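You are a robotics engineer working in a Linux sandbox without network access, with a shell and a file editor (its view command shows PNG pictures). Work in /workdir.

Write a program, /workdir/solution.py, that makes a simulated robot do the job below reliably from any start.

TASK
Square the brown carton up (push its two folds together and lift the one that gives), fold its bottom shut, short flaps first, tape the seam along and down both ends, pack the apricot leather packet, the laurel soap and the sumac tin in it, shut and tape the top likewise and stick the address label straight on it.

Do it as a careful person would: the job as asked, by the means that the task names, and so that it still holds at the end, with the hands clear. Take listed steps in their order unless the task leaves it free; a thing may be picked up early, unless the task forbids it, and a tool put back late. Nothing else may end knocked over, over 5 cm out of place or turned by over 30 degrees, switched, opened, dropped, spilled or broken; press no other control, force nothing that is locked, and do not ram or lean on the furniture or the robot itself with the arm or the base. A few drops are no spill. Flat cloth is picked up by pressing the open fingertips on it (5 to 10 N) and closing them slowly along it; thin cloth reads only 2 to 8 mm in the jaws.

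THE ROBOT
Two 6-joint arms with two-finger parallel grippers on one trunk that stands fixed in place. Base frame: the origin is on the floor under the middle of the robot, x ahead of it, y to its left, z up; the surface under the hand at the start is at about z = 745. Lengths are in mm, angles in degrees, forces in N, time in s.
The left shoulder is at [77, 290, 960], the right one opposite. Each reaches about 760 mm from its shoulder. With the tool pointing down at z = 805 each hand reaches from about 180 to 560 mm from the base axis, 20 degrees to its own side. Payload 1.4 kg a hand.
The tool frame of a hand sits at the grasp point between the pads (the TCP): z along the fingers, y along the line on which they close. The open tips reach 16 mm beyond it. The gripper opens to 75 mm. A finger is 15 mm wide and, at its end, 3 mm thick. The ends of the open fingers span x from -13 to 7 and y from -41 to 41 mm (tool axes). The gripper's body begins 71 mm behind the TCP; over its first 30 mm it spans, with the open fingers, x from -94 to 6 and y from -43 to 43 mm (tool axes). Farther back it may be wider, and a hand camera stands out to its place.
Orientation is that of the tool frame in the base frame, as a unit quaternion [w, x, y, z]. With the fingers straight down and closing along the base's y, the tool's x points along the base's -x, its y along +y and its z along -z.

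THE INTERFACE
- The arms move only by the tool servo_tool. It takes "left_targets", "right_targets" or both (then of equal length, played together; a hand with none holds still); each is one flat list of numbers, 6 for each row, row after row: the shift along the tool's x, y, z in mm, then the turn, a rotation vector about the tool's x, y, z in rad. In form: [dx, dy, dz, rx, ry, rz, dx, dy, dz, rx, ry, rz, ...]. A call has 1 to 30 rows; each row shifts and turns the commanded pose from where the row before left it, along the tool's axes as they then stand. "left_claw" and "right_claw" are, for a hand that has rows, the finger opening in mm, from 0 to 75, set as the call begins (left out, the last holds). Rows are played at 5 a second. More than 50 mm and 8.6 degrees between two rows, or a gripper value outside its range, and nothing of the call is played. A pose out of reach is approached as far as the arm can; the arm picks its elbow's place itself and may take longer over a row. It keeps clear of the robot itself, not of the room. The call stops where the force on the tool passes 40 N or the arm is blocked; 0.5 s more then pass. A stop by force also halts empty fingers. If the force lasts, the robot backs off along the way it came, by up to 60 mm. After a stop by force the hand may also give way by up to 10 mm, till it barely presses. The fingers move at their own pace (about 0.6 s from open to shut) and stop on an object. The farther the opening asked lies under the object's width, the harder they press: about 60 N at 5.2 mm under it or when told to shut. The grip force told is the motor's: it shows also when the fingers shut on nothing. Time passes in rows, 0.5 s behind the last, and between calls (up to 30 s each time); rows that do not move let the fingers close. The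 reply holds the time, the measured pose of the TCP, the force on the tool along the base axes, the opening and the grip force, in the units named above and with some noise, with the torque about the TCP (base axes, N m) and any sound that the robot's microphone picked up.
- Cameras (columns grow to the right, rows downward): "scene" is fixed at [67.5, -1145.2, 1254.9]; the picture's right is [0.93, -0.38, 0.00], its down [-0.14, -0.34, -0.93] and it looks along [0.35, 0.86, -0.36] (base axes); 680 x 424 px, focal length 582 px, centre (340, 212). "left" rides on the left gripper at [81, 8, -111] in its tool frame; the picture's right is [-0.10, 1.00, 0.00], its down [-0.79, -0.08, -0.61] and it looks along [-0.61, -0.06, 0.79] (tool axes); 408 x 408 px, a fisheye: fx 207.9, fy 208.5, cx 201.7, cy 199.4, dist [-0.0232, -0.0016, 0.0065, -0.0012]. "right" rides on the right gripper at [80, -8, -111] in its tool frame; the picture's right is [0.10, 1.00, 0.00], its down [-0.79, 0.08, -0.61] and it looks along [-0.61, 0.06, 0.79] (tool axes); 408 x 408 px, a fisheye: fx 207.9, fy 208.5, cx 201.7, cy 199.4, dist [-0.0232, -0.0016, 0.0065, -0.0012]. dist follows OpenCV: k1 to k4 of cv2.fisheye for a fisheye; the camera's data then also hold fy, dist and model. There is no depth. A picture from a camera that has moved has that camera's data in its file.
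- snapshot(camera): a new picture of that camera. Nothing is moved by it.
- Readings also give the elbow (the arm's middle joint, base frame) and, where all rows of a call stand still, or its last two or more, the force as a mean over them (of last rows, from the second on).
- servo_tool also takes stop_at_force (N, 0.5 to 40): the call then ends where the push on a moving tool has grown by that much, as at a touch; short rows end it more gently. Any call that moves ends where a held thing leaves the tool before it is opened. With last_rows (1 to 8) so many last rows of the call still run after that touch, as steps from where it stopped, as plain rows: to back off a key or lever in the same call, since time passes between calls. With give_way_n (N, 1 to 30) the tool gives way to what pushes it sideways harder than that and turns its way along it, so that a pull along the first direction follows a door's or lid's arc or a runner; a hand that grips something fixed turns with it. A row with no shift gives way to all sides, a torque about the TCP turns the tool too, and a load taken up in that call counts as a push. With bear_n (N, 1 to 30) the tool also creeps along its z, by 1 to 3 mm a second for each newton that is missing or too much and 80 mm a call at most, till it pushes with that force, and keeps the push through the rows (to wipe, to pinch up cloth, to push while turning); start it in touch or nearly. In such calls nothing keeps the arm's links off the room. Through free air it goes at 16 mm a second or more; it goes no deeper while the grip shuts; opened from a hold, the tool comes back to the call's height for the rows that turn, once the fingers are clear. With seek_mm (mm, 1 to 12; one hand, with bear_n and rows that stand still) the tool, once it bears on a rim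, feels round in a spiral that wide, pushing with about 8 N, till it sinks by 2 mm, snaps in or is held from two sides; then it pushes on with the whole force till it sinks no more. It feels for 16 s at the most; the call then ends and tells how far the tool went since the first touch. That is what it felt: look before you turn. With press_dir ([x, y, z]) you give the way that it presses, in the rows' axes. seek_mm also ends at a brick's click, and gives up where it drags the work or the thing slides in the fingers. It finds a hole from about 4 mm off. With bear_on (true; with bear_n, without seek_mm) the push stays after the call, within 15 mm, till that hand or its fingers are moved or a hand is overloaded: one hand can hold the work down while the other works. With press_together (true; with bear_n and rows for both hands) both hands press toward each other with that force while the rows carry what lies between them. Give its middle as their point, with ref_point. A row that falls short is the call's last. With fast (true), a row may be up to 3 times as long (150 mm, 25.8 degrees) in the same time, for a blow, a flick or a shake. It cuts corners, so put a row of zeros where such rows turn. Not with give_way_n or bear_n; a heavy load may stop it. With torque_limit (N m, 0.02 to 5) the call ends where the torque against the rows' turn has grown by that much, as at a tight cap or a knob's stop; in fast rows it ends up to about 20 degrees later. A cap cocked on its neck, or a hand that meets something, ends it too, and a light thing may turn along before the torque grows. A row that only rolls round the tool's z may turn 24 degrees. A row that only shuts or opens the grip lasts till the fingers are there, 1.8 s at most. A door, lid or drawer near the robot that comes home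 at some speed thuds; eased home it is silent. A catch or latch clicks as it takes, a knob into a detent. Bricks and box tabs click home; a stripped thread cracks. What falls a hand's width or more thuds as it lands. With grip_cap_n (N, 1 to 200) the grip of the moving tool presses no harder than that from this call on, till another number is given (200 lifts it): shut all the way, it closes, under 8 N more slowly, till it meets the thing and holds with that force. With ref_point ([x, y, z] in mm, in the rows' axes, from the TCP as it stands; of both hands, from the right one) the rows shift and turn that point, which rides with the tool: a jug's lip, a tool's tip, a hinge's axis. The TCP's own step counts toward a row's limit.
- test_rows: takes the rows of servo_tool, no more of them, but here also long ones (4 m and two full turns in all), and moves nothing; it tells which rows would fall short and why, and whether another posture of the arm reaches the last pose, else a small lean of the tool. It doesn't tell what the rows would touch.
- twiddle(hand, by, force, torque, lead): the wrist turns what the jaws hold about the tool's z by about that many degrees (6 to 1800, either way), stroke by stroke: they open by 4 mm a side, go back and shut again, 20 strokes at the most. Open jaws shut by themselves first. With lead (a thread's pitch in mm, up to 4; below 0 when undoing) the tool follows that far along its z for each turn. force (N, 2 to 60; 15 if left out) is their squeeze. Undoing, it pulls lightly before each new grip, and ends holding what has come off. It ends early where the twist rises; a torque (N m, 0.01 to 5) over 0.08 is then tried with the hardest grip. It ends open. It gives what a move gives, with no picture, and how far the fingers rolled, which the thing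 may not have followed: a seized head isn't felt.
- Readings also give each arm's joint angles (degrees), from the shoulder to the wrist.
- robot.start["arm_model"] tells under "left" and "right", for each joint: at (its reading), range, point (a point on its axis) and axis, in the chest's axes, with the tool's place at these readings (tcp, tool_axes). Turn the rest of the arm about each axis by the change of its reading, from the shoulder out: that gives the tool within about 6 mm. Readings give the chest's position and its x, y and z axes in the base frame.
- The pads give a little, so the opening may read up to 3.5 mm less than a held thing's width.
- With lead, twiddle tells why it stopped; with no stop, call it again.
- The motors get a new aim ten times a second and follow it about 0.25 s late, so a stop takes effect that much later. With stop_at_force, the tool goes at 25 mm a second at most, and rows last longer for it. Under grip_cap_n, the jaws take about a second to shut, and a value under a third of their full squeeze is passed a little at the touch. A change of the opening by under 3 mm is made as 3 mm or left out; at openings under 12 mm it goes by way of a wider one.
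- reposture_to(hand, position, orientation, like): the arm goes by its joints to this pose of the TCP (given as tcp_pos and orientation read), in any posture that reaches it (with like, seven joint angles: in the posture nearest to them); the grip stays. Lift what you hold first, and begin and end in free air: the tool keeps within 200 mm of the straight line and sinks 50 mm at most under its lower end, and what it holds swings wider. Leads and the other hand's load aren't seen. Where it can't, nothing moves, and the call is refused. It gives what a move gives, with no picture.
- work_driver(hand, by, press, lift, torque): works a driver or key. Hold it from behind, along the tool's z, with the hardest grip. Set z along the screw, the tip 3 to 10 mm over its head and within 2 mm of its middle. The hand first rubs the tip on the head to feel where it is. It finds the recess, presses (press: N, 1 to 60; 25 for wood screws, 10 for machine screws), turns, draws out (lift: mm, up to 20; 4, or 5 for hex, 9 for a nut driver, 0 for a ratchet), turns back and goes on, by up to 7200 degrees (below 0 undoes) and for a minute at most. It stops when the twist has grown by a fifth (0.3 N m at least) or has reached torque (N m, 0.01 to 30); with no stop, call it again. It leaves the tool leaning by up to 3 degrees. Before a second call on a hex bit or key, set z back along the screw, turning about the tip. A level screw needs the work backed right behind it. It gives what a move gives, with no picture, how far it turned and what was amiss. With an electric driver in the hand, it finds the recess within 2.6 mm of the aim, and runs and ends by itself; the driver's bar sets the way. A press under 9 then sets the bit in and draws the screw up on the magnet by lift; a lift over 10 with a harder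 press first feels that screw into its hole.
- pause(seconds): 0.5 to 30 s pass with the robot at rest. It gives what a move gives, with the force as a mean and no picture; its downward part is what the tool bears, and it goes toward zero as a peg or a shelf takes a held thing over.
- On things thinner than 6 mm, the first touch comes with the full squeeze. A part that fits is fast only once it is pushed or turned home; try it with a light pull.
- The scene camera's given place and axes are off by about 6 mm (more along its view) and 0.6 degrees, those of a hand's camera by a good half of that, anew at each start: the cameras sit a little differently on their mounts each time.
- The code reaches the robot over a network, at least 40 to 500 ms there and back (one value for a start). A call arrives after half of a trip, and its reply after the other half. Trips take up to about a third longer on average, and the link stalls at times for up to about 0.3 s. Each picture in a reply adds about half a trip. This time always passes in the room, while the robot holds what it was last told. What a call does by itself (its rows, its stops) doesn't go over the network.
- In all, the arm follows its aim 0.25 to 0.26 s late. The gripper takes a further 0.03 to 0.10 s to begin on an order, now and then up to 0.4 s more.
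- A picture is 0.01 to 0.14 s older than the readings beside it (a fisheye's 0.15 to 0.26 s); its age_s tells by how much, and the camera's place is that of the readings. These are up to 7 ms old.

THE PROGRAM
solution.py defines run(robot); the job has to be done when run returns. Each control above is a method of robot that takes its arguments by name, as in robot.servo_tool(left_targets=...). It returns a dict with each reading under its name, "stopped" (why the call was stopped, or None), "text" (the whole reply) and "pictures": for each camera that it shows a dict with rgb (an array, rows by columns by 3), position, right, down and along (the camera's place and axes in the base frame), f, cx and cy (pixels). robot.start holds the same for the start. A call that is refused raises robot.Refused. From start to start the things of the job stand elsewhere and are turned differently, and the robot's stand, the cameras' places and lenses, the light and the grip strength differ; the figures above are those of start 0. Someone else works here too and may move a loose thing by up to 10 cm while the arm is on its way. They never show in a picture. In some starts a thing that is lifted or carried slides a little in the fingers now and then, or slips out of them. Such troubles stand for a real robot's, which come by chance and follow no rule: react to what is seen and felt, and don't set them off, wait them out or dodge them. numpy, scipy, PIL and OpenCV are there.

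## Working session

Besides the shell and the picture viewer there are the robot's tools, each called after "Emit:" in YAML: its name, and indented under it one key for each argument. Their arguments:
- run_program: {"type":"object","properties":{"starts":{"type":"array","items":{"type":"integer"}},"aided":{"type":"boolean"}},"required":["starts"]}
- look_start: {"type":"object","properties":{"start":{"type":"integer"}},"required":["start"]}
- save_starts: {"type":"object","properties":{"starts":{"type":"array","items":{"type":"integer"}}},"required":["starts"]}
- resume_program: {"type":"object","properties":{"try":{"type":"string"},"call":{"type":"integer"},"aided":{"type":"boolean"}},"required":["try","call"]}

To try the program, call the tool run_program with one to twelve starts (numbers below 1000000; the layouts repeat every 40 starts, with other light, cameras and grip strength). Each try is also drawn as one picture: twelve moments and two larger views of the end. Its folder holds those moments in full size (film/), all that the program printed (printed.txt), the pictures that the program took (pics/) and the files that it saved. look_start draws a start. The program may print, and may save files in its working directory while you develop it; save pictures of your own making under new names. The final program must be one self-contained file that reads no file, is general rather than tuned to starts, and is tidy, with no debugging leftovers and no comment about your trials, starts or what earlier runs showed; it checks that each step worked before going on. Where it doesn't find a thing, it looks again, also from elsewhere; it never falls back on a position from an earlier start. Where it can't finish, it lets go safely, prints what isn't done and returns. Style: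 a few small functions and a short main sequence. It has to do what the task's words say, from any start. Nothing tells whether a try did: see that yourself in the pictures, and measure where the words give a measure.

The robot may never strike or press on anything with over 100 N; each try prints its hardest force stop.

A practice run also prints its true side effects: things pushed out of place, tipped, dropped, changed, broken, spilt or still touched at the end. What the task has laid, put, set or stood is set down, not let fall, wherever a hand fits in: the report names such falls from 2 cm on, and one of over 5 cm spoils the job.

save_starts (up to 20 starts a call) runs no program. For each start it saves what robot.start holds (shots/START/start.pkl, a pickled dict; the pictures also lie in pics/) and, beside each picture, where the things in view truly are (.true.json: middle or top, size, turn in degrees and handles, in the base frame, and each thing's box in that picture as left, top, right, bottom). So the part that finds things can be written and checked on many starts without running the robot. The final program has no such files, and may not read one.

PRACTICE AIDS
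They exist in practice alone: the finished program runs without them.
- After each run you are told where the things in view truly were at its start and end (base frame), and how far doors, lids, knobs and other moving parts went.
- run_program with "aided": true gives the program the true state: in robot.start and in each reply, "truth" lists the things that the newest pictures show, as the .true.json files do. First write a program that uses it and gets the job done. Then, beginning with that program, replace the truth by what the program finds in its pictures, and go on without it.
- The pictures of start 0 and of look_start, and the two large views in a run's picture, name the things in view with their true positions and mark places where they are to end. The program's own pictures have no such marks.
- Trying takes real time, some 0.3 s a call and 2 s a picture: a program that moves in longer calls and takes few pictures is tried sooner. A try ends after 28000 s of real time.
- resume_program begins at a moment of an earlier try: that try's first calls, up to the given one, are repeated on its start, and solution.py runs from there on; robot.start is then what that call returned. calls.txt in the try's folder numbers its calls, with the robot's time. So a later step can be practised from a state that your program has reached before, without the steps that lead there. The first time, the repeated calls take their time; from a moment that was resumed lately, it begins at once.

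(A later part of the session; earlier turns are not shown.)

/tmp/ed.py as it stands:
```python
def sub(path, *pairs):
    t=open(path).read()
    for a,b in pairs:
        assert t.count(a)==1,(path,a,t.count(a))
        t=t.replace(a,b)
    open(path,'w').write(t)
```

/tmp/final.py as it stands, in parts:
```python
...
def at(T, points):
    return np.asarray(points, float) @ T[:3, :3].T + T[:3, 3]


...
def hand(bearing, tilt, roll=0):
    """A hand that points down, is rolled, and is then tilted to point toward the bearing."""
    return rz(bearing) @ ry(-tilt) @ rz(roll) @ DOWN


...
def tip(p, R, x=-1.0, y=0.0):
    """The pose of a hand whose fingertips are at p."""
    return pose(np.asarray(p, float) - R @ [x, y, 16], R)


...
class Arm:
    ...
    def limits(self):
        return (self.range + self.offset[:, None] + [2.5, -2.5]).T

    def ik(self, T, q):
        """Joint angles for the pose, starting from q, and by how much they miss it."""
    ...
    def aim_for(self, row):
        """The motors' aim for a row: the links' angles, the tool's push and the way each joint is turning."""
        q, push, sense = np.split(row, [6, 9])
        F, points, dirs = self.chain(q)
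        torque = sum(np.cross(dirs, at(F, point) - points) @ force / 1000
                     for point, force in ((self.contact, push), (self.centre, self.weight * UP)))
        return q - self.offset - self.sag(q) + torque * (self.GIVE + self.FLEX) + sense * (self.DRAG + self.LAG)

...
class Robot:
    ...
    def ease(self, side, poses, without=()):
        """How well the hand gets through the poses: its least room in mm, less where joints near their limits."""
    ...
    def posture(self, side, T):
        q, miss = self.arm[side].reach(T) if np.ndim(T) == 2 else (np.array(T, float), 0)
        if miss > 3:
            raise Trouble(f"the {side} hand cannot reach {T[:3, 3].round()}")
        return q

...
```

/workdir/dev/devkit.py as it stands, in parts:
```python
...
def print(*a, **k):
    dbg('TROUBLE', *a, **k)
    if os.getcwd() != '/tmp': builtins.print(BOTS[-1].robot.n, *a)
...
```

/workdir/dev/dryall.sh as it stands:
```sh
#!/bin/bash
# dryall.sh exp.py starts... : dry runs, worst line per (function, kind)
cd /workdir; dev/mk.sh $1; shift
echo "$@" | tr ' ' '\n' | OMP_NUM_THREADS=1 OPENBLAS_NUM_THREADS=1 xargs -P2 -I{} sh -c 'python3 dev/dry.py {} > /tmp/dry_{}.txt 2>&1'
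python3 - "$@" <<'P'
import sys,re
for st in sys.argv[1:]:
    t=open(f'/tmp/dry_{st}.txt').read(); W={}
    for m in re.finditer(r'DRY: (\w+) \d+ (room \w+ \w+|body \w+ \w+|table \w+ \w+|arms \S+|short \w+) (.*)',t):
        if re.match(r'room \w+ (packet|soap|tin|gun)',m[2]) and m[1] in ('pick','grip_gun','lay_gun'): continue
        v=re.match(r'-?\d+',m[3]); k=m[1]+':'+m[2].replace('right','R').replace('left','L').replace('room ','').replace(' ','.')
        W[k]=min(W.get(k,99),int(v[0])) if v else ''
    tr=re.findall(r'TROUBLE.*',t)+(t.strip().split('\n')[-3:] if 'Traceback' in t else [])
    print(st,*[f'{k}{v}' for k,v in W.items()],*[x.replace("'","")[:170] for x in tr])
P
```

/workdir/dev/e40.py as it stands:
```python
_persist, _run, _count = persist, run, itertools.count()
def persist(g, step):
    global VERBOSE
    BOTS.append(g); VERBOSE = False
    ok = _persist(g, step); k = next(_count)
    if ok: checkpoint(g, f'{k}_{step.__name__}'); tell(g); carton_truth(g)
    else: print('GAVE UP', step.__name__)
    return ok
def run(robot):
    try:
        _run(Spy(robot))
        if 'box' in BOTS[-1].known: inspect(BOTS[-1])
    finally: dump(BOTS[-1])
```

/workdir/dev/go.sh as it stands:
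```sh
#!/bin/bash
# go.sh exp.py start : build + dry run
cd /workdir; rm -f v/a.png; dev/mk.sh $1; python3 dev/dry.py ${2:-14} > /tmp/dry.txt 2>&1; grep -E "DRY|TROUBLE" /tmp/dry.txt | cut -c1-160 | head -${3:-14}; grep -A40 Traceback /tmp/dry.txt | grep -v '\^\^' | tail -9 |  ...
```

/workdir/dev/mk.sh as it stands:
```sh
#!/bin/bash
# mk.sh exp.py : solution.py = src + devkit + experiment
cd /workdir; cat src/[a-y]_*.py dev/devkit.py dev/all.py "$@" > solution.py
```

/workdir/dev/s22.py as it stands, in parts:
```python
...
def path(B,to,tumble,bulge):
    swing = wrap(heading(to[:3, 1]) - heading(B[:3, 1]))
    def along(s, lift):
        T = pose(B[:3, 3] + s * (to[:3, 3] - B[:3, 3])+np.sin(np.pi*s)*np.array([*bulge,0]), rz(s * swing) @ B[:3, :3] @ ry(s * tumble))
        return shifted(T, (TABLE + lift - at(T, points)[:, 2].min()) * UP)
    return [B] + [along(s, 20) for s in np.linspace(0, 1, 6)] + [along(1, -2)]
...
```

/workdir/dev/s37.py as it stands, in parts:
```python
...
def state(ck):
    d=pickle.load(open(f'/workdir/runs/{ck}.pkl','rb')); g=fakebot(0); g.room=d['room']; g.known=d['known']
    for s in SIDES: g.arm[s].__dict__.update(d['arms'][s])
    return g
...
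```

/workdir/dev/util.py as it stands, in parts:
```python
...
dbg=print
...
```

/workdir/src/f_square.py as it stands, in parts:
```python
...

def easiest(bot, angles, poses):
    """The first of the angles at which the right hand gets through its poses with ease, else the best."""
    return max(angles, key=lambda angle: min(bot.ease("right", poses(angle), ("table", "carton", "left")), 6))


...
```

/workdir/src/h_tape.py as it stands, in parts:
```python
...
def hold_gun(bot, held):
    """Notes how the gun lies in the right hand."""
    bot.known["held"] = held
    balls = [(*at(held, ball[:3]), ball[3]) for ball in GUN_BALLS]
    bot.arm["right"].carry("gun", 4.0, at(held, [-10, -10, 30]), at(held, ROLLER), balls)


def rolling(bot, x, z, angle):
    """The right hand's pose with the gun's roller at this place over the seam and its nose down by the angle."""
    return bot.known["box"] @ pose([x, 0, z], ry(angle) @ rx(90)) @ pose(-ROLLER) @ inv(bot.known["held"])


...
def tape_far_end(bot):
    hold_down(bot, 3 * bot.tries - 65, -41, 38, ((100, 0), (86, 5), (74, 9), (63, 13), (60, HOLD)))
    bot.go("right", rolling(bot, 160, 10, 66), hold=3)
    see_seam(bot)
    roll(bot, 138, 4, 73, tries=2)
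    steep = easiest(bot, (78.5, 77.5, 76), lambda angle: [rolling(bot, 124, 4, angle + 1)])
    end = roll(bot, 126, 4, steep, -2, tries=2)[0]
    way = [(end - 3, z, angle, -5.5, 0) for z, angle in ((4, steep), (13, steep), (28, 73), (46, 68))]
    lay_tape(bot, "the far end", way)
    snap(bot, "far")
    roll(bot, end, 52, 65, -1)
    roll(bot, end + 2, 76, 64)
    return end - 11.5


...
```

```bash
cd /workdir/dev; cat s37.py; cat s42.py | head -40; ls ../runs/088_start25; grep -n "" ../runs/088_start25/dev.txt | sed -n 1,140p | cut -c1-170 | grep -n -i -A14 "slid" | head -70
```

```text
from util import *
def state(ck):
    d=pickle.load(open(f'/workdir/runs/{ck}.pkl','rb')); g=fakebot(0); g.room=d['room']; g.known=d['known']
    for s in SIDES: g.arm[s].__dict__.update(d['arms'][s])
    return g
if __name__=='__main__':
  for st in (0,6,27,19):
    g=state(f'078_start{st}/ck_lay_out'); C=g.known['carton']; a=g.arm['right']; a.width=28
    for z in (45,12,-2):
        q=g.posture('right',at_edge(C,-143,z)); c,r=a.balls(q); d=g.spaces(c,[n for n in g.room if n!='trunk'])[0]-r; k=d.argmin()
        print(st,z,q.round(),k,len(r),c[0,k].round(),r[k],d[k].round())
from s37 import *
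for run,ck in (('087_start24','ck_9_tape'),('087_start129','ck_9_tape'),('087_start88','ck_15_tape')):
    g=state(f'{run}/{ck}'); hold_gun(g,g.known['held']); B=g.known['box']; g.arm['right'].width=22; g.arm['left'].width=75
    g.arm['left'].q=g.posture('left',tip(at(B,[-65,0,60]),B[:3,:3]@hand(-41,38),x=4))
    g.arm['right'].q=g.posture('right',rolling(g,160,10,66)); print(run,B[:3,3],g.arm['right'].limits().round())
    for x,z,al in ((138,4,73),(138,4,77),(124,4,76),(124,4,79),(124,4,82),(124,10,80)):
        q,m=g.arm['right'].ik(rolling(g,x,z,al),g.arm['right'].q); print('  ',x,z,al,q.round(),round(m,1),g.apart('right',q).round(),g.clearance('right',q,('carton','left','gun')).round())
calls.txt
ck_0_survey.pkl
ck_10_lay_on_end.pkl
ck_11_set_upright.pkl
ck_12_pack.pkl
ck_14_put_gun.pkl
ck_15_push_carton_aside.pkl
ck_16_return_gun.pkl
ck_17_return_trays.pkl
ck_1_make_room.pkl
ck_2_rack_gun.pkl
ck_3_hook_flap.pkl
ck_4_lift_wall.pkl
ck_5_push_folds.pkl
ck_6_stand_up.pkl
ck_7_fold_short.pkl
ck_8_fold_long.pkl
ck_9_tape.pkl
dev.txt
film
film.png
fits.pkl
log.pkl
pics
printed.txt
solution.py
53:53:slid [ 0.8 -0.8]
54:54:slid [ 2.9 -0.5]
55-55:299 [138   4  73] [134.8  -1.    2.3] [0.1 0.1 0.1]
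56-56:300 [138   4  73] [138.5   1.    4.1] [-0.1 -0.2  0.6]
57-57:301 [126   4  76] [127.4   1.3   3.1] [-2.2 -0.4  0.7]
58-58:302 [126   4  76] [127.5   1.    3. ] [-2.3 -0.6  0.9]
59-59:303 [124.5   4.   76. ] [123.6   1.9   3.9] [-5.5 -0.6  0.4]
60-60:304 [124.5   4.   76. ] [123.2   1.3   3.4] [-5.5 -0.8  0.7]
61-61:305 [124.5  26.   72. ] [122.5  -5.1  21.4] [-4.9  0.5 -0.7]
62-62:306 [124.5  26.   72. ] [122.8  -7.3  22.1] [-5.2  0.8  0.2]
63-63:  call 307 heard: rip
64-64:307 [124.5  46.   68. ] [122.6  -1.5  39. ] [-5.7  0.2  1.1]
65-65:308 [124.5  46.   68. ] [122.9  -0.2  47.3] [-5.3  0.6  0.5]
66-66:309 far l [321. -87. 933.] e[-3. -0. -5.] a1 P[  2.1   1.  -21.2] w74 r [505. -52. 928.] e[-0. -6. -4.] a2 P[-5.3 -0.4  0.5] w22
67-67:     Bb90 Bt1 C[ 395 -149  876]y11t90 Fb90 Ft1 e gun[ 500  -53 1075]y9t90
68-68:310 [127.5  52.   65. ] [124.8   3.   48.2] [-1.4 -0.3  1.3]
--
77:77:slid [3.2 0.7]
78-78:  call 320 heard: rip, rip
79-79:320 [40. 69. 52.] [40.9  0.9 69.5] [-0.5 -0.  -7.5]
80-80:  call 321 heard: rip, rip
81-81:321 [-30.  69.  48.] [-27.3  -1.1  70.4] [-1.5 -0.6 -6.5]
82-82:  call 322 heard: rip, rip
83-83:322 [-101.   69.   47.] [-100.1   -1.4   68. ] [-0.9 -0.1 -7.1]
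84-84:327 [-108.    69.5   46. ] [-108.8    1.2   67.9] [-0.  -0.1 -1.9]
85-85:328 [-130.    67.5   45. ] [-136.8    0.6   62.5] [ 0.9  0.4 -0.2]
86-86:329 [-130.    48.5   44. ] [-134.4    0.5   46.4] [ 1.   0.6 -0.5]
87-87:330 [-127.    48.5   44. ] [-129.1    0.8   45.4] [ 1.8  0.  -0. ]
88-88:331 [-127.    48.5   44. ] [-129.3    0.2   47.1] [ 1.3 -0.5  0.5]
89-89:  call 332 heard: rip
90-90:332 [-127.3   48.5   44. ] [-127.5   -0.3   49.7] [ 6.7  0.7 -1.2]
91-91:333 [-127.3   48.5   44. ] [-127.    -0.3   49.5] [ 6.6  0.9 -1.1]
--
105:105:slid [3.3 2.1]
106-106:box [0.471, 0.4]
107-107:seam [1. 1. 1. 1. 1. 1. 1. 1. 1. 1. 1. 1. 1. 1. 1. 1. 1. 1. 1. 1. 1. 1. 1. 1. 1. 1. 1. 1. 1. 1. 1. 1. 1. 1. 1. 1. 1. 1. 1. 1. 1.] [90. 90. 90. 90.]
108-108:checkpoint 9_tape at call 359
109-109:359  l [ 318.    8. 1108.] e[-2.  0. -2.] a1 P[ 0.7 -0.4 -0.8] w75 r [ 296. -131. 1110.] e[0. 0. 0.] a0 P[ 0.4  0.4 -0.6] w50
110-110:     Bt0 C[ 395 -150  876]y11t90 Ft2
111-111:span [[-93.6  79.1  30.1]
112-112: [-95.5 -76.5  32.4]]
113-113:368 up l [ 411.   50. 1017.] e[-3. -2.  1.] a1 P[-1.7 -7.5 -0. ] w67 r [ 373.  -97. 1017.] e[-0.  3.  2.] a1 P[2.2 7.1 0.7] w67
114-114:     C[ 383 -101  918]y-14t89 Ft1
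115-115:box [0.429, 0.233]
116-116:checkpoint 10_lay_on_end at call 381
117-117:381  l [ 341.   47. 1038.] e[-3.  3.  1.] a0 P[ 0.4 -0.3 -0.7] w66 r [ 329.  -89. 1037.] e[-2.  0. -1.] a0 P[ 0.1 -0.4  0.5] w67
118-118:     C[ 458 -120  858]y75t87 Rb95 Rt1
119-119:389 tipped l [330. -14. 978.] e[-2.  2. -1.] a1 P[ 0.  -0.   0.9] w3 r [ 378. -368. 1002.] e[-2.  0. -1.] a0 P[-0.5  0.   2.2] w67
```

```bash
cd /workdir/dev; cat > s42.py <<'E'
from s37 import *
import glob,os
for ck in sorted(glob.glob('/workdir/runs/088_start*/ck_9_tape.pkl'))+sorted(glob.glob('/workdir/runs/087_start*/ck_15_tape.pkl'))[:4]:
    ck=ck[len('/workdir/runs/'):-4]
    g=state(ck); hold_gun(g,g.known['held']); B=g.known['box']; r=g.arm['right']; r.width=22; g.arm['left'].width=75
    g.arm['left'].q=g.posture('left',tip(at(B,[-65,0,60]),B[:3,:3]@hand(-41,38),x=4))
    r.q=g.posture('right',rolling(g,160,10,66)); out=[]
    for x,z,al in ((124,4,76),(124,4,77),(124,4,78),(124,4,79)):
        q,m=r.ik(rolling(g,x,z,al),r.q)
        aim=r.aim_for(np.r_[q,B[:3,:3]@[-5.5,0,0],np.zeros(6)]); aim0=r.aim_for(np.r_[q,B[:3,:3]@[0,0,0],np.zeros(6)])
        out.append(f"{al}: q4 {q[3]:.0f} aim {aim0[3]:.0f}/{aim[3]:.0f} e{g.ease('right',[rolling(g,x,z,al)],('table','carton','left')):.0f}")
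    print(ck,'lim',r.limits()[1][3].round(1),r.range[3],*out,sep=' | ')
E
python3 s42.py
```

```text
088_start119/ck_9_tape | lim | 85.5 | [-88.  88.] | 76: q4 72 aim 70/81 e39 | 77: q4 75 aim 73/84 e31 | 78: q4 78 aim 76/87 e23 | 79: q4 81 aim 79/90 e13
088_start195/ck_9_tape | lim | 87.9 | [-88.  88.] | 76: q4 73 aim 69/80 e45 | 77: q4 76 aim 71/82 e37 | 78: q4 78 aim 74/85 e28 | 79: q4 81 aim 78/89 e19
088_start25/ck_9_tape | lim | 83.9 | [-88.  88.] | 76: q4 72 aim 71/83 e35 | 77: q4 75 aim 74/86 e27 | 78: q4 78 aim 77/89 e18 | 79: q4 81 aim 81/92 e8
088_start28/ck_9_tape | lim | 83.1 | [-88.  88.] | 76: q4 74 aim 75/86 e26 | 77: q4 77 aim 78/89 e18 | 78: q4 80 aim 81/92 e8 | 79: q4 83 aim 84/95 e-43
088_start29/ck_9_tape | lim | 84.2 | [-88.  88.] | 76: q4 72 aim 71/82 e37 | 77: q4 75 aim 74/85 e29 | 78: q4 78 aim 77/88 e20 | 79: q4 81 aim 80/91 e10
088_start30/ck_9_tape | lim | 87.3 | [-88.  88.] | 76: q4 68 aim 64/75 e57 | 77: q4 71 aim 67/78 e49 | 78: q4 74 aim 70/81 e41 | 79: q4 76 aim 73/84 e32
088_start32/ck_9_tape | lim | 89.8 | [-88.  88.] | 76: q4 73 aim 66/77 e51 | 77: q4 76 aim 69/80 e43 | 78: q4 78 aim 72/83 e34 | 79: q4 82 aim 76/87 e24
088_start34/ck_9_tape | lim | 85.7 | [-88.  88.] | 76: q4 77 aim 75/87 e25 | 77: q4 80 aim 78/90 e16 | 78: q4 84 aim 82/94 e5 | 79: q4 86 aim 83/95 e-53
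088_start36/ck_9_tape | lim | 84.4 | [-88.  88.] | 76: q4 73 aim 72/84 e33 | 77: q4 76 aim 75/87 e25 | 78: q4 79 aim 78/90 e16 | 79: q4 83 aim 82/93 e6
088_start43/ck_9_tape | lim | 87.0 | [-88.  88.] | 76: q4 75 aim 71/82 e37 | 77: q4 78 aim 74/85 e28 | 78: q4 81 aim 78/89 e18 | 79: q4 85 aim 82/93 e6
088_start47/ck_9_tape | lim | 87.4 | [-88.  88.] | 76: q4 70 aim 66/77 e52 | 77: q4 73 aim 69/80 e44 | 78: q4 76 aim 72/83 e35 | 79: q4 79 aim 75/86 e26
088_start62/ck_9_tape | lim | 84.4 | [-88.  88.] | 76: q4 71 aim 70/81 e42 | 77: q4 73 aim 72/83 e34 | 78: q4 76 aim 75/86 e26 | 79: q4 79 aim 78/89 e17
087_start129/ck_15_tape | lim | 84.5 | [-88.  88.] | 76: q4 75 aim 74/85 e30 | 77: q4 80 aim 80/91 e13 | 78: q4 83 aim 82/93 e-43 | 79: q4 80 aim 79/90 e-48
087_start131/ck_15_tape | lim | 88.6 | [-88.  88.] | 76: q4 76 aim 71/82 e37 | 77: q4 85 aim 81/92 e-1 | 78: q4 89 aim 84/95 e-46 | 79: q4 88 aim 83/94 e-56
087_start141/ck_15_tape | lim | 88.1 | [-88.  88.] | 76: q4 69 aim 65/76 e56 | 77: q4 74 aim 69/80 e43 | 78: q4 80 aim 76/87 e22 | 79: q4 82 aim 78/89 e-45
087_start146/ck_15_tape | lim | 83.3 | [-88.  88.] | 76: q4 69 aim 70/81 e42 | 77: q4 73 aim 74/85 e30 | 78: q4 78 aim 79/90 e15 | 79: q4 82 aim 83/94 e-11
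```

```bash
cd /workdir; cat > /tmp/e.py <<'E'
import sys; sys.path.insert(0,'/tmp')
from ed import sub
sub('/workdir/src/f_square.py',
('''def easiest(bot, angles, poses):''','''def easiest(bot, angles, poses, enough=6):'''),
('''("table", "carton", "left")), 6))''','''("table", "carton", "left")), enough))'''))
sub('/workdir/src/h_tape.py',
('''    steep = easiest(bot, (78.5, 77.5, 76), lambda angle: [rolling(bot, 124, 4, angle + 1)])
''','''    steep = easiest(bot, (78, 77, 76), lambda angle: [rolling(bot, 124, z, angle) for z in (4, 12)], 28)
    dbg("steep", steep)
'''),
('''((4, steep), (13, steep), (28, 73), (46, 68))''','''((4, steep), (12, steep), (28, 73), (46, 68))'''))
E
python3 /tmp/e.py; cd dev; cat > s42.py <<'E'
from s37 import *
import glob,os
for ck in sorted(glob.glob('/workdir/runs/088_start*/ck_9_tape.pkl'))+sorted(glob.glob('/workdir/runs/087_start*/ck_15_tape.pkl')):
    ck=ck[len('/workdir/runs/'):-4]
    g=state(ck); hold_gun(g,g.known['held']); B=g.known['box']; r=g.arm['right']; r.width=22; g.arm['left'].width=75
    g.arm['left'].q=g.posture('left',tip(at(B,[-65,0,60]),B[:3,:3]@hand(-41,38),x=4))
    r.q=g.posture('right',rolling(g,138,4,73)); out=[]
    steep=easiest(g,(78,77,76),lambda a:[rolling(g,124,z,a) for z in (4,12)],28)
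    for x,z,al in ((124,4,76),(124,4,steep),(124,12,steep),(124,28,73),(124,26,72),(124,46,68)):
        q,m=r.ik(rolling(g,x,z,al),r.q)
        aim=r.aim_for(np.r_[q,B[:3,:3]@[-5.5,0,0],np.zeros(6)])
        out.append(f"{z}/{al}: {aim[3]:.0f} m{m:.0f} q3 {aim[2]:.0f}")
    print(ck,*out,sep=' | ')
E
python3 s42.py
```

```text
088_start119/ck_9_tape | 4/76: 81 m0 q3 53 | 4/76: 81 m0 q3 53 | 12/76: 84 m0 q3 50 | 28/73: 80 m0 q3 55 | 26/72: 77 m0 q3 59 | 46/68: 72 m0 q3 65
088_start195/ck_9_tape | 4/76: 80 m0 q3 53 | 4/77: 82 m0 q3 50 | 12/77: 85 m0 q3 47 | 28/73: 78 m0 q3 55 | 26/72: 75 m0 q3 59 | 46/68: 71 m0 q3 65
088_start25/ck_9_tape | 4/76: 83 m0 q3 52 | 4/76: 83 m0 q3 52 | 12/76: 85 m0 q3 49 | 28/73: 81 m0 q3 55 | 26/72: 78 m0 q3 59 | 46/68: 74 m0 q3 64
088_start28/ck_9_tape | 4/76: 86 m0 q3 50 | 4/76: 86 m0 q3 50 | 12/76: 88 m0 q3 47 | 28/73: 84 m0 q3 53 | 26/72: 81 m0 q3 57 | 46/68: 77 m0 q3 63
088_start29/ck_9_tape | 4/76: 82 m0 q3 53 | 4/76: 82 m0 q3 53 | 12/76: 85 m0 q3 50 | 28/73: 81 m0 q3 55 | 26/72: 78 m0 q3 59 | 46/68: 73 m0 q3 65
088_start30/ck_9_tape | 4/76: 75 m0 q3 56 | 4/78: 81 m0 q3 49 | 12/78: 83 m0 q3 46 | 28/73: 74 m0 q3 58 | 26/72: 71 m0 q3 62 | 46/68: 67 m0 q3 67
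088_start32/ck_9_tape | 4/76: 77 m0 q3 51 | 4/77: 80 m0 q3 47 | 12/77: 83 m0 q3 44 | 28/73: 76 m0 q3 53 | 26/72: 73 m0 q3 57 | 46/68: 68 m0 q3 63
088_start34/ck_9_tape | 4/76: 87 m0 q3 48 | 4/76: 87 m0 q3 48 | 12/76: 89 m0 q3 44 | 28/73: 85 m0 q3 50 | 26/72: 82 m0 q3 55 | 46/68: 77 m0 q3 61
088_start36/ck_9_tape | 4/76: 84 m0 q3 52 | 4/76: 84 m0 q3 52 | 12/76: 86 m0 q3 49 | 28/73: 82 m0 q3 54 | 26/72: 79 m0 q3 59 | 46/68: 75 m0 q3 64
088_start43/ck_9_tape | 4/76: 82 m0 q3 48 | 4/76: 82 m0 q3 48 | 12/76: 85 m0 q3 44 | 28/73: 81 m0 q3 50 | 26/72: 77 m0 q3 55 | 46/68: 73 m0 q3 61
088_start47/ck_9_tape | 4/76: 77 m0 q3 54 | 4/77: 80 m0 q3 50 | 12/77: 82 m0 q3 47 | 28/73: 76 m0 q3 56 | 26/72: 73 m0 q3 60 | 46/68: 68 m0 q3 65
088_start62/ck_9_tape | 4/76: 81 m0 q3 56 | 4/76: 81 m0 q3 56 | 12/76: 83 m0 q3 53 | 28/73: 79 m0 q3 58 | 26/72: 76 m0 q3 62 | 46/68: 72 m0 q3 67
087_start129/ck_15_tape | 4/76: 85 m0 q3 34 | 4/76: 85 m0 q3 34 | 12/76: 88 m0 q3 30 | 28/73: 80 m0 q3 43 | 26/72: 76 m0 q3 48 | 46/68: 69 m0 q3 58
087_start131/ck_15_tape | 4/76: 82 m0 q3 30 | 4/76: 82 m0 q3 30 | 12/76: 86 m0 q3 25 | 28/73: 77 m0 q3 40 | 26/72: 73 m0 q3 46 | 46/68: 66 m0 q3 56
087_start141/ck_15_tape | 4/76: 76 m0 q3 39 | 4/77: 80 m0 q3 32 | 12/77: 83 m0 q3 28 | 28/73: 72 m0 q3 46 | 26/72: 68 m0 q3 51 | 46/68: 61 m0 q3 60
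087_start146/ck_15_tape | 4/76: 81 m0 q3 41 | 4/76: 81 m0 q3 41 | 12/76: 83 m0 q3 38 | 28/73: 77 m0 q3 48 | 26/72: 73 m0 q3 53 | 46/68: 67 m0 q3 62
087_start157/ck_15_tape | 4/76: 81 m0 q3 38 | 4/76: 81 m0 q3 38 | 12/76: 84 m0 q3 34 | 28/73: 77 m0 q3 45 | 26/72: 73 m0 q3 50 | 46/68: 67 m0 q3 60
087_start17/ck_15_tape | 4/76: 88 m0 q3 33 | 4/76: 88 m0 q3 33 | 12/76: 91 m0 q3 28 | 28/73: 83 m0 q3 42 | 26/72: 79 m0 q3 47 | 46/68: 72 m0 q3 57
087_start24/ck_15_tape | 4/76: 81 m0 q3 36 | 4/76: 81 m0 q3 36 | 12/76: 83 m0 q3 33 | 28/73: 76 m0 q3 44 | 26/72: 72 m0 q3 49 | 46/68: 66 m0 q3 59
087_start80/ck_15_tape | 4/76: 80 m0 q3 38 | 4/76: 80 m0 q3 38 | 12/76: 83 m0 q3 35 | 28/73: 76 m0 q3 46 | 26/72: 73 m0 q3 51 | 46/68: 66 m0 q3 60
087_start88/ck_15_tape | 4/76: 85 m0 q3 34 | 4/76: 85 m0 q3 34 | 12/76: 87 m0 q3 31 | 28/73: 80 m0 q3 43 | 26/72: 76 m0 q3 48 | 46/68: 69 m0 q3 58
087_start92/ck_15_tape | 4/76: 77 m0 q3 42 | 4/77: 81 m0 q3 36 | 12/77: 84 m0 q3 32 | 28/73: 73 m0 q3 48 | 26/72: 70 m0 q3 53 | 46/68: 63 m0 q3 62
```

```bash
cd /workdir; cat > /tmp/e.py <<'E'
import sys; sys.path.insert(0,'/tmp')
from ed import sub
sub('/workdir/src/h_tape.py',
('''lambda angle: [rolling(bot, 124, z, angle) for z in (4, 12)], 28)''','''lambda angle: [rolling(bot, 124, 4, angle)], 28)'''),
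('''((4, steep), (12, steep), (28, 73), (46, 68))''','''((4, steep), (26, steep - 3.5), (46, 68))'''))
E
python3 /tmp/e.py; cat src/j_pack.py; dev/dryall.sh dev/e39.py 10 25
```

```text
# ---------------------------------------------------------------- packing

# For each item: its hand, the turns to grip it at, its way in, and the hand's pitch and slant in the carton.
# The hand just fits between the short flaps; the way is x above the flaps, between them and at the bottom, and y.
PACKING = {"packet": ("left", (0, 180), (8, 4, 0, -37), 0, -18),
           "soap": ("right", (0, 180, 90, 270), (8, 4, -4, 30), 0, 14),
           "tin": ("right", (0, 25, -25, 50, -50), (68, 59, 59, 30), 34, 14)}


def around(p, R):
    """The pose of a hand that has the point p between its pads."""
    return pose(p - R @ [-3, 0, 8], R)


def grip_for(bot, name):
    side, turns, _, pitch, _ = PACKING[name]
    T = bot.known[name] if name != "tin" else pose(bot.known[name][:3, 3])

    def ways():
        for slant, askew, tilt, about in itertools.product((0, 10, -10), (0, 18, -18), (pitch, 10, 20, 30), turns):
            grip = around(at(T, [0, 0, 17 + abs(slant) / 2]), T[:3, :3] @ rz(about + askew) @ rx(slant) @ hand(0, tilt))
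            yield [grip, back(grip, 50), back(grip, 100)]

    return bot.choose(side, ways(), (name, *TRAYS, "table"), enough=10)[0]


def pick(bot, side, name):
    """Takes an item, after making sure from just above it that it still lies there."""
    see(bot, side, name)
    for _ in range(4):
        before = bot.known[name]
        bot.go(side, back(grip_for(bot, name), 100), 75, hold=2)
        T, score, quality = find([bot.look(side)], name, near=before[:2, 3], reach=(100, 100))
        dbg(name, T[:3, 3], heading(T[:3, 0]).round(), round(score, 2), round(quality, 2))
        if score > 0.6 and quality > 0.4 and gap(before, T)[0] < 13 or gap(before, see(bot, side, name))[0] < 12:
            break
    grip = grip_for(bot, name)
    bot.go(side, back(grip, 80))
    bot.settle(side, back(grip, 45))
    bot.move(**{side: grip}, speed=60, hold=1)
    width = bot.grip(side, 0, 8, grip_cap_n=30)
    snap(bot, "gripped")
    if width < 25:
        raise Dropped(f"the {name} is not between the fingers")
    del bot.room[name]
    bot.arm[side].carry(name, 0.8, load=[(x, 0, 8, 27) for x in ((-32, 0, 32) if name == "packet" else (0,))])
    bot.move(**{side: back(grip, 100)}, speed=80)


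def way_in(bot, name):
    """Poses that lead an item from above the flaps down to its place."""
    side, _, (high, low, end, y), pitch, slant = PACKING[name]
    B = bot.known["box"]

    def ways():
        R, tipping = B[:3, :3] @ rx(slant) @ hand(0, pitch), rz(bot.arm[side].bearing(B[:3, 3])) @ [0, -1, 0]
        for lean in range(0, 41, 8):
            yield [around(at(B, [x, y * aside, z]), turn(tipping, lean * part) @ R) for x, aside, z, part in (
                (high, 0.6, 185, 1), (high, 0.7, 120, 0.5), (high, 0.8, 55, 0.05), (low, 0.9, 5, 0), (end, 1, -25, 0))]

    return bot.choose(side, ways(), ("carton", "table"), enough=15)


def put_in(bot, side, name, way):
    bot.go(side, way[0])
    bot.move(**{side: way[1:]}, speed=70, hold=1)
    snap(bot, "in")
    bot.arm[side].carry()
    bot.move(**{side: shifted(way[-1], -12 * UP)}, speed=25, hold=2)
    if bot.arm[side].width < 25:
        raise Dropped(f"the {name} is no longer between the fingers")
    bot.grip(side, min(bot.arm[side].width + 11, 75), 5, grip_cap_n=200)
    bot.move(**{side: way[::-1]}, speed=80, hold=2)


def lies_inside(bot, side, name):
    """Looks into the carton from where the hand is."""
    B, (z, patches, yaws, _) = bot.known["box"], THINGS[name]
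    score, T = spot([bot.look(side)], TABLE + z + 2, patches, yaws, near=B[:2, 3], reach=(130, 110))
    dbg(name, "inside", round(score, 2), at(inv(B), T[:3, 3]))
    return score > 0.35 and (np.abs(at(inv(B), T[:3, 3])[:2]) < [100, 65]).all()


def pack_item(bot, name):
    """Brings an item into the carton; if it slips out of the fingers, looks where it fell and takes it again."""
    side = PACKING[name][0]
    bot.go(other(side), REST)
    way = way_in(bot, name)
    for _ in range(5):
        if name not in bot.room:
            bot.go(side, way[0], 60, hold=2)
            if lies_inside(bot, side, name):
                return
            note(bot, name, bot.known[name])
        try:
            pick(bot, side, name)
            put_in(bot, side, name, way)
        except Dropped as trouble:
            print(trouble)
            bot.arm[side].carry()
            bot.known[name] = pose([*bot.arm[side].true()[:2, 3], TABLE])
            bot.move(**{side: shifted(bot.arm[side].goal, 40 * UP)}, grip_cap_n=200)
    raise Trouble(f"the {name} keeps slipping out of the fingers")


def pack(bot):
    for name in ITEMS:
        pack_item(bot, name)
    see_box(bot)
10
25
```

```bash
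cd /workdir; tail -3 /tmp/dry_10.txt | cut -c1-200; grep -c . /tmp/dry_10.txt; grep -E "DRY|TROUBLE" /tmp/dry_10.txt | head; dev/go.sh dev/e40.py 10; tail -2 /tmp/dry.txt | cut -c1-200
```

```text
[]
checkpoint 21_inspect at call 757
757  l [380. 368. 996.] e[ 0. -0. -1.] a1 P[ 0.2  0.2 -0.3] w10 r [463.   2. 912.] e[-2. -1.  2.] a0 P[ 0.2  0.1 -0.1] w50
185
DRY: grip_gun 286 room right gun -14 [ 421. -469.  769.]
DRY: lay_gun 347 room right gun -14 [ 419. -470.  766.]
DRY: grip_gun 615 room right gun -14 [ 421. -469.  769.]
DRY: lay_gun 673 room right gun -14 [ 419. -470.  766.]
DRY: grip_gun 286 room right gun -14 [ 421. -469.  769.]
DRY: lay_gun 347 room right gun -14 [ 419. -470.  766.]
DRY: grip_gun 615 room right gun -14 [ 421. -469.  769.]
DRY: lay_gun 673 room right gun -14 [ 419. -470.  766.]
TROUBLE Done.
built
view score 1.07 [ 36.  40.  68.  46.  84. -12.]
[]
```

Emit:
run_program:
  starts: [65,68,69,70,72,74,76,235,159,83,87,181]
  aided: true

```text
start 65: the program ran to its end; ended at 1663 s after 774 calls; force stops 0; side effects: none; picture: runs/089_start65/film.png
truly, at the start (base frame, mm): apricot leather packet middle [547.0, 269.0, 760.0], turned 81.0 degrees; brown carton inside top [370.0, -49.0, 823.0], turned -80.0 degrees; laurel soap middle [353.0, -368.0, 766.0], turned -92.0 degrees; sumac tin middle [452.0, -376.0, 763.0], turned -96.0 degrees; address label middle [411.0, 290.0, 825.0], turned 81.0 degrees; brown carton back bottom flap middle [353.0, -205.0, 756.0], turned to 0.0 degrees (shut 90.0, open 0.0); brown carton right bottom flap middle [363.0, -238.0, 749.0], turned to -0.0 degrees (shut 90.0, open 0.0); brown carton left bottom flap middle [324.0, -22.0, 753.0], turned to 0.0 degrees (shut 90.0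, open 0.0); brown carton front bottom flap middle [326.0, -57.0, 747.0], turned to 0.0 degrees (shut 90.0, open 0.0); brown carton back wall middle [445.0, -188.0, 756.0], turned to 178.0 degrees (shut 90.0, open 0.0); brown carton right wall middle [452.0, -223.0, 749.0], turned to 2.0 degrees (shut 90.0, open 0.0); brown carton left wall middle [412.0, -6.0, 753.0], turned to 2.0 degrees (shut 90.0, open 0.0); label feeder middle [379.0, 295.0, 787.0], turned 81.0 degrees; brown carton back top flap middle [538.0, -171.0, 756.0], turned to 0.0 degrees (shut 90.0, open 0.0); brown carton left top flap middle [501.0, 10.0, 753.0], turned to 0.0 degrees (shut 90.0, open 0.0); brown carton right top flap middle [540.0, -206.0, 749.0], turned to -0.0 degrees (shut 90.0, open 0.0)
truly, at the end (base frame, mm): brown carton middle [466.0, -125.0, 802.0], turned -165.0 degrees; address label middle [429.0, -15.0, 860.0], turned -77.0 degrees; brown carton back top flap middle [430.0, -15.0, 858.0], turned to 90.5 degrees (shut 90.0, open 0.0); brown carton right top flap middle [371.0, -69.0, 850.0], turned to 96.8 degrees (shut 90.0, open 0.0); brown carton front top flap middle [456.0, -88.0, 858.0], turned to 90.4 degrees (shut 90.0, open 0.0); brown carton back wall middle [420.0, 22.0, 802.0], turned to 92.5 degrees (shut 90.0, open 0.0); brown carton right wall middle [335.0, -81.0, 802.0], turned to 87.5 degrees (shut 90.0, open 0.0); brown carton left top flap middle [515.0, -34.0, 850.0], turned to 95.9 degrees (shut 90.0, open 0.0); brown carton left wall middle [551.0, -22.0, 802.0], turned to 87.5 degrees (shut 90.0, open 0.0); label feeder middle [379.0, 295.0, 787.0], turned 81.0 degrees; label tray middle [454.0, 284.0, 751.0], turned 81.0 degrees; balcony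 door left sash middle [589.0, 541.0, 1107.0], slid to 0.0 (shut 0.0, open 600.0); carton leaflet middle [776.0, -151.0, 878.0], turned -101.0 degrees
truly, parts that move: brown carton back bottom flap turns from 90 (shut) to 0 (open) degrees: 0 at the start, -59.2 to 90.6 on the way, 90 at the end; brown carton right bottom flap turns from 90 (shut) to 0 (open) degrees: -0 at the start, -0 to 162.7 on the way, 89.7 at the end; brown carton left bottom flap turns from 90 (shut) to 0 (open) degrees: 0 at the start, 0 to 155.4 on the way, 89.7 at the end; brown carton front bottom flap turns from 90 (shut) to 0 (open) degrees: 0 at the start, 0 to 90.4 on the way, 90 at the end; brown carton back wall turns from 90 (shut) to 0 (open) degrees: 178 at the start, 45 to 178 on the way, 92.5 at the end; brown carton right wall turns from 90 (shut) to 0 (open) degrees: 2 at the start, 2 to 135 on the way, 87.5 at the end; brown carton left wall turns from 90 (shut) to 0 (open) degrees: 2 at the start, 2 to 135 on the way, 87.5 at the end; brown carton back top flap turns from 90 (shut) to 0 (open) degrees: 0 at the start, -8 to 90.5 on the way, 90.5 at the end
767 Done.

start 68: the program ran to its end; ended at 1783 s after 834 calls; force stops 0; side effects: none; picture: runs/089_start68/film.png
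truly, at the start (base frame, mm): apricot leather packet middle [518.0, 276.0, 760.0], turned 92.0 degrees; brown carton inside top [428.0, -15.0, 823.0], turned -85.0 degrees; laurel soap middle [372.0, -371.0, 766.0], turned -70.0 degrees; sumac tin middle [467.0, -342.0, 763.0], turned -74.0 degrees; address label middle [381.0, 271.0, 825.0], turned 92.0 degrees; brown carton back bottom flap middle [397.0, -168.0, 756.0], turned to 0.0 degrees (shut 90.0, open 0.0); brown carton left bottom flap middle [385.0, 17.0, 753.0], turned to 0.0 degrees (shut 90.0, open 0.0); brown carton right bottom flap middle [404.0, -202.0, 749.0], turned to -0.0 degrees (shut 90.0, open 0.0); brown carton front bottom flap middle [384.0, -18.0, 747.0], turned to 0.0 degrees (shut 90.0, open 0.0); label feeder middle [348.0, 270.0, 787.0], turned 92.0 degrees; brown carton back wall middle [491.0, -160.0, 756.0], turned to 178.0 degrees (shut 90.0, open 0.0); brown carton right wall middle [494.0, -195.0, 749.0], turned to 2.0 degrees (shut 90.0, open 0.0); brown carton left wall middle [475.0, 25.0, 753.0], turned to 2.0 degrees (shut 90.0, open 0.0); label tray middle [424.0, 273.0, 751.0], turned 92.0 degrees; brown carton back top flap middle [584.0, -151.0, 756.0], turned to 0.0 degrees (shut 90.0, open 0.0); brown carton right top flap middle [584.0, -187.0, 749.0], turned to -0.0 degrees (shut 90.0, open 0.0)
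truly, at the end (base frame, mm): brown carton middle [469.0, -137.0, 802.0], turned -168.0 degrees; address label middle [438.0, -26.0, 860.0], turned 105.0 degrees; brown carton front top flap middle [462.0, -100.0, 858.0], turned to 90.4 degrees (shut 90.0, open 0.0); brown carton back top flap middle [439.0, -26.0, 858.0], turned to 90.5 degrees (shut 90.0, open 0.0); brown carton left top flap middle [523.0, -49.0, 849.0], turned to 97.2 degrees (shut 90.0, open 0.0); brown carton right top flap middle [378.0, -76.0, 849.0], turned to 97.5 degrees (shut 90.0, open 0.0); brown carton left wall middle [560.0, -40.0, 802.0], turned to 87.4 degrees (shut 90.0, open 0.0); brown carton right wall middle [341.0, -85.0, 802.0], turned to 87.4 degrees (shut 90.0, open 0.0); brown carton back wall middle [432.0, 12.0, 802.0], turned to 92.6 degrees (shut 90.0, open 0.0); label tray middle [424.0, 273.0, 751.0], turned 92.0 degrees; balcony door left sash middle [589.0, 541.0, 1107.0], slid to 0.0 (shut 0.0, open 600.0); carton leaflet middle [802.0, -133.0, 878.0], turned -97.0 degrees; tape gun tray middle [458.0, -433.0, 751.0], turned -74.0 degrees; red tape gun middle [465.0, -477.0, 779.0], turned 15.0 degrees
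truly, parts that move: brown carton back bottom flap turns from 90 (shut) to 0 (open) degrees: 0 at the start, -59 to 90.5 on the way, 90 at the end; brown carton left bottom flap turns from 90 (shut) to 0 (open) degrees: 0 at the start, 0 to 159.9 on the way, 89.7 at the end; brown carton right bottom flap turns from 90 (shut) to 0 (open) degrees: -0 at the start, -0.1 to 160.1 on the way, 89.7 at the end; brown carton front bottom flap turns from 90 (shut) to 0 (open) degrees: 0 at the start, 0 to 90.5 on the way, 90 at the end; brown carton back wall turns from 90 (shut) to 0 (open) degrees: 178 at the start, 45 to 178 on the way, 92.6 at the end; brown carton right wall turns from 90 (shut) to 0 (open) degrees: 2 at the start, 2 to 135 on the way, 87.4 at the end; brown carton left wall turns from 90 (shut) to 0 (open) degrees: 2 at the start, 2 to 135 on the way, 87.4 at the end; brown carton back top flap turns from 90 (shut) to 0 (open) degrees: 0 at the start, -7.5 to 90.5 on the way, 90.5 at the end
440 the soap is not between the fingers
457 pack: the soap is not to be seen
826 Done.

start 69: the program ran to its end; ended at 1673 s after 767 calls; force stops 0; side effects: none; picture: runs/089_start69/film.png
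truly, at the start (base frame, mm): brown carton middle [437.0, -46.0, 747.0], turned -104.0 degrees; apricot leather packet middle [604.0, 288.0, 760.0], turned 79.0 degrees; brown carton inside top [389.0, -34.0, 823.0], turned -104.0 degrees; laurel soap middle [431.0, -376.0, 766.0], turned -93.0 degrees; sumac tin middle [531.0, -386.0, 763.0], turned -97.0 degrees; address label middle [469.0, 314.0, 825.0], turned 79.0 degrees; brown carton back bottom flap middle [310.0, -168.0, 756.0], turned to 0.0 degrees (shut 90.0, open 0.0); brown carton back wall middle [401.0, -191.0, 756.0], turned to 178.0 degrees (shut 90.0, open 0.0); label feeder middle [436.0, 320.0, 787.0], turned 79.0 degrees; brown carton back top flap middle [492.0, -214.0, 756.0], turned to 0.0 degrees (shut 90.0, open 0.0); brown carton front bottom flap middle [346.0, -23.0, 747.0], turned to 0.0 degrees (shut 90.0, open 0.0); brown carton left bottom flap middle [359.0, 10.0, 753.0], turned to 0.0 degrees (shut 90.0, open 0.0); brown carton left wall middle [446.0, -12.0, 753.0], turned to 2.0 degrees (shut 90.0, open 0.0); balcony door left sash middle [589.0, 541.0, 1107.0], slid to 0.0 (shut 0.0, open 600.0); brown carton front top flap middle [528.0, -68.0, 747.0], turned to 0.0 degrees (shut 90.0, open 0.0); label tray middle [511.0, 306.0, 751.0], turned 79.0 degrees
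truly, at the end (base frame, mm): brown carton middle [492.0, -125.0, 802.0], turned -168.0 degrees; address label middle [460.0, -14.0, 860.0], turned -80.0 degrees; brown carton front top flap middle [484.0, -88.0, 858.0], turned to 90.4 degrees (shut 90.0, open 0.0); brown carton right top flap middle [400.0, -64.0, 847.0], turned to 100.3 degrees (shut 90.0, open 0.0); brown carton back top flap middle [462.0, -13.0, 858.0], turned to 90.6 degrees (shut 90.0, open 0.0); brown carton left top flap middle [546.0, -37.0, 851.0], turned to 94.3 degrees (shut 90.0, open 0.0); brown carton right wall middle [364.0, -73.0, 802.0], turned to 87.4 degrees (shut 90.0, open 0.0); brown carton left wall middle [582.0, -27.0, 802.0], turned to 87.4 degrees (shut 90.0, open 0.0); brown carton back wall middle [454.0, 24.0, 802.0], turned to 92.6 degrees (shut 90.0, open 0.0); label feeder middle [436.0, 320.0, 787.0], turned 79.0 degrees; label tray middle [511.0, 306.0, 751.0], turned 79.0 degrees; balcony door left sash middle [589.0, 541.0, 1107.0], slid to 0.0 (shut 0.0, open 600.0); carton leaflet middle [799.0, -12.0, 878.0], turned -88.0 degrees; tape gun tray middle [486.0, -466.0, 751.0], turned -97.0 degrees; red tape gun middle [477.0, -511.0, 779.0], turned -8.0 degrees
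truly, parts that move: brown carton back bottom flap turns from 90 (shut) to 0 (open) degrees: 0 at the start, -60.8 to 90.5 on the way, 90 at the end; brown carton back wall turns from 90 (shut) to 0 (open) degrees: 178 at the start, 45 to 178 on the way, 92.6 at the end; brown carton back top flap turns from 90 (shut) to 0 (open) degrees: 0 at the start, -8.2 to 90.6 on the way, 90.6 at the end; brown carton front bottom flap turns from 90 (shut) to 0 (open) degrees: 0 at the start, 0 to 90.5 on the way, 90 at the end; brown carton left bottom flap turns from 90 (shut) to 0 (open) degrees: 0 at the start, 0 to 156.1 on the way, 89.7 at the end; brown carton left wall turns from 90 (shut) to 0 (open) degrees: 2 at the start, 2 to 135 on the way, 87.4 at the end; balcony door left sash slides from 0 (shut) to 600 (open) mm: 0 at the start, 0 to 0 on the way, 0 at the end; brown carton front top flap turns from 90 (shut) to 0 (open) degrees: 0 at the start, -1 to 90.5 on the way, 90.4 at the end
758 Done.

start 70: the program ran to its end; ended at 2057 s after 869 calls; force stops 0; side effects: none; picture: runs/089_start70/film.png
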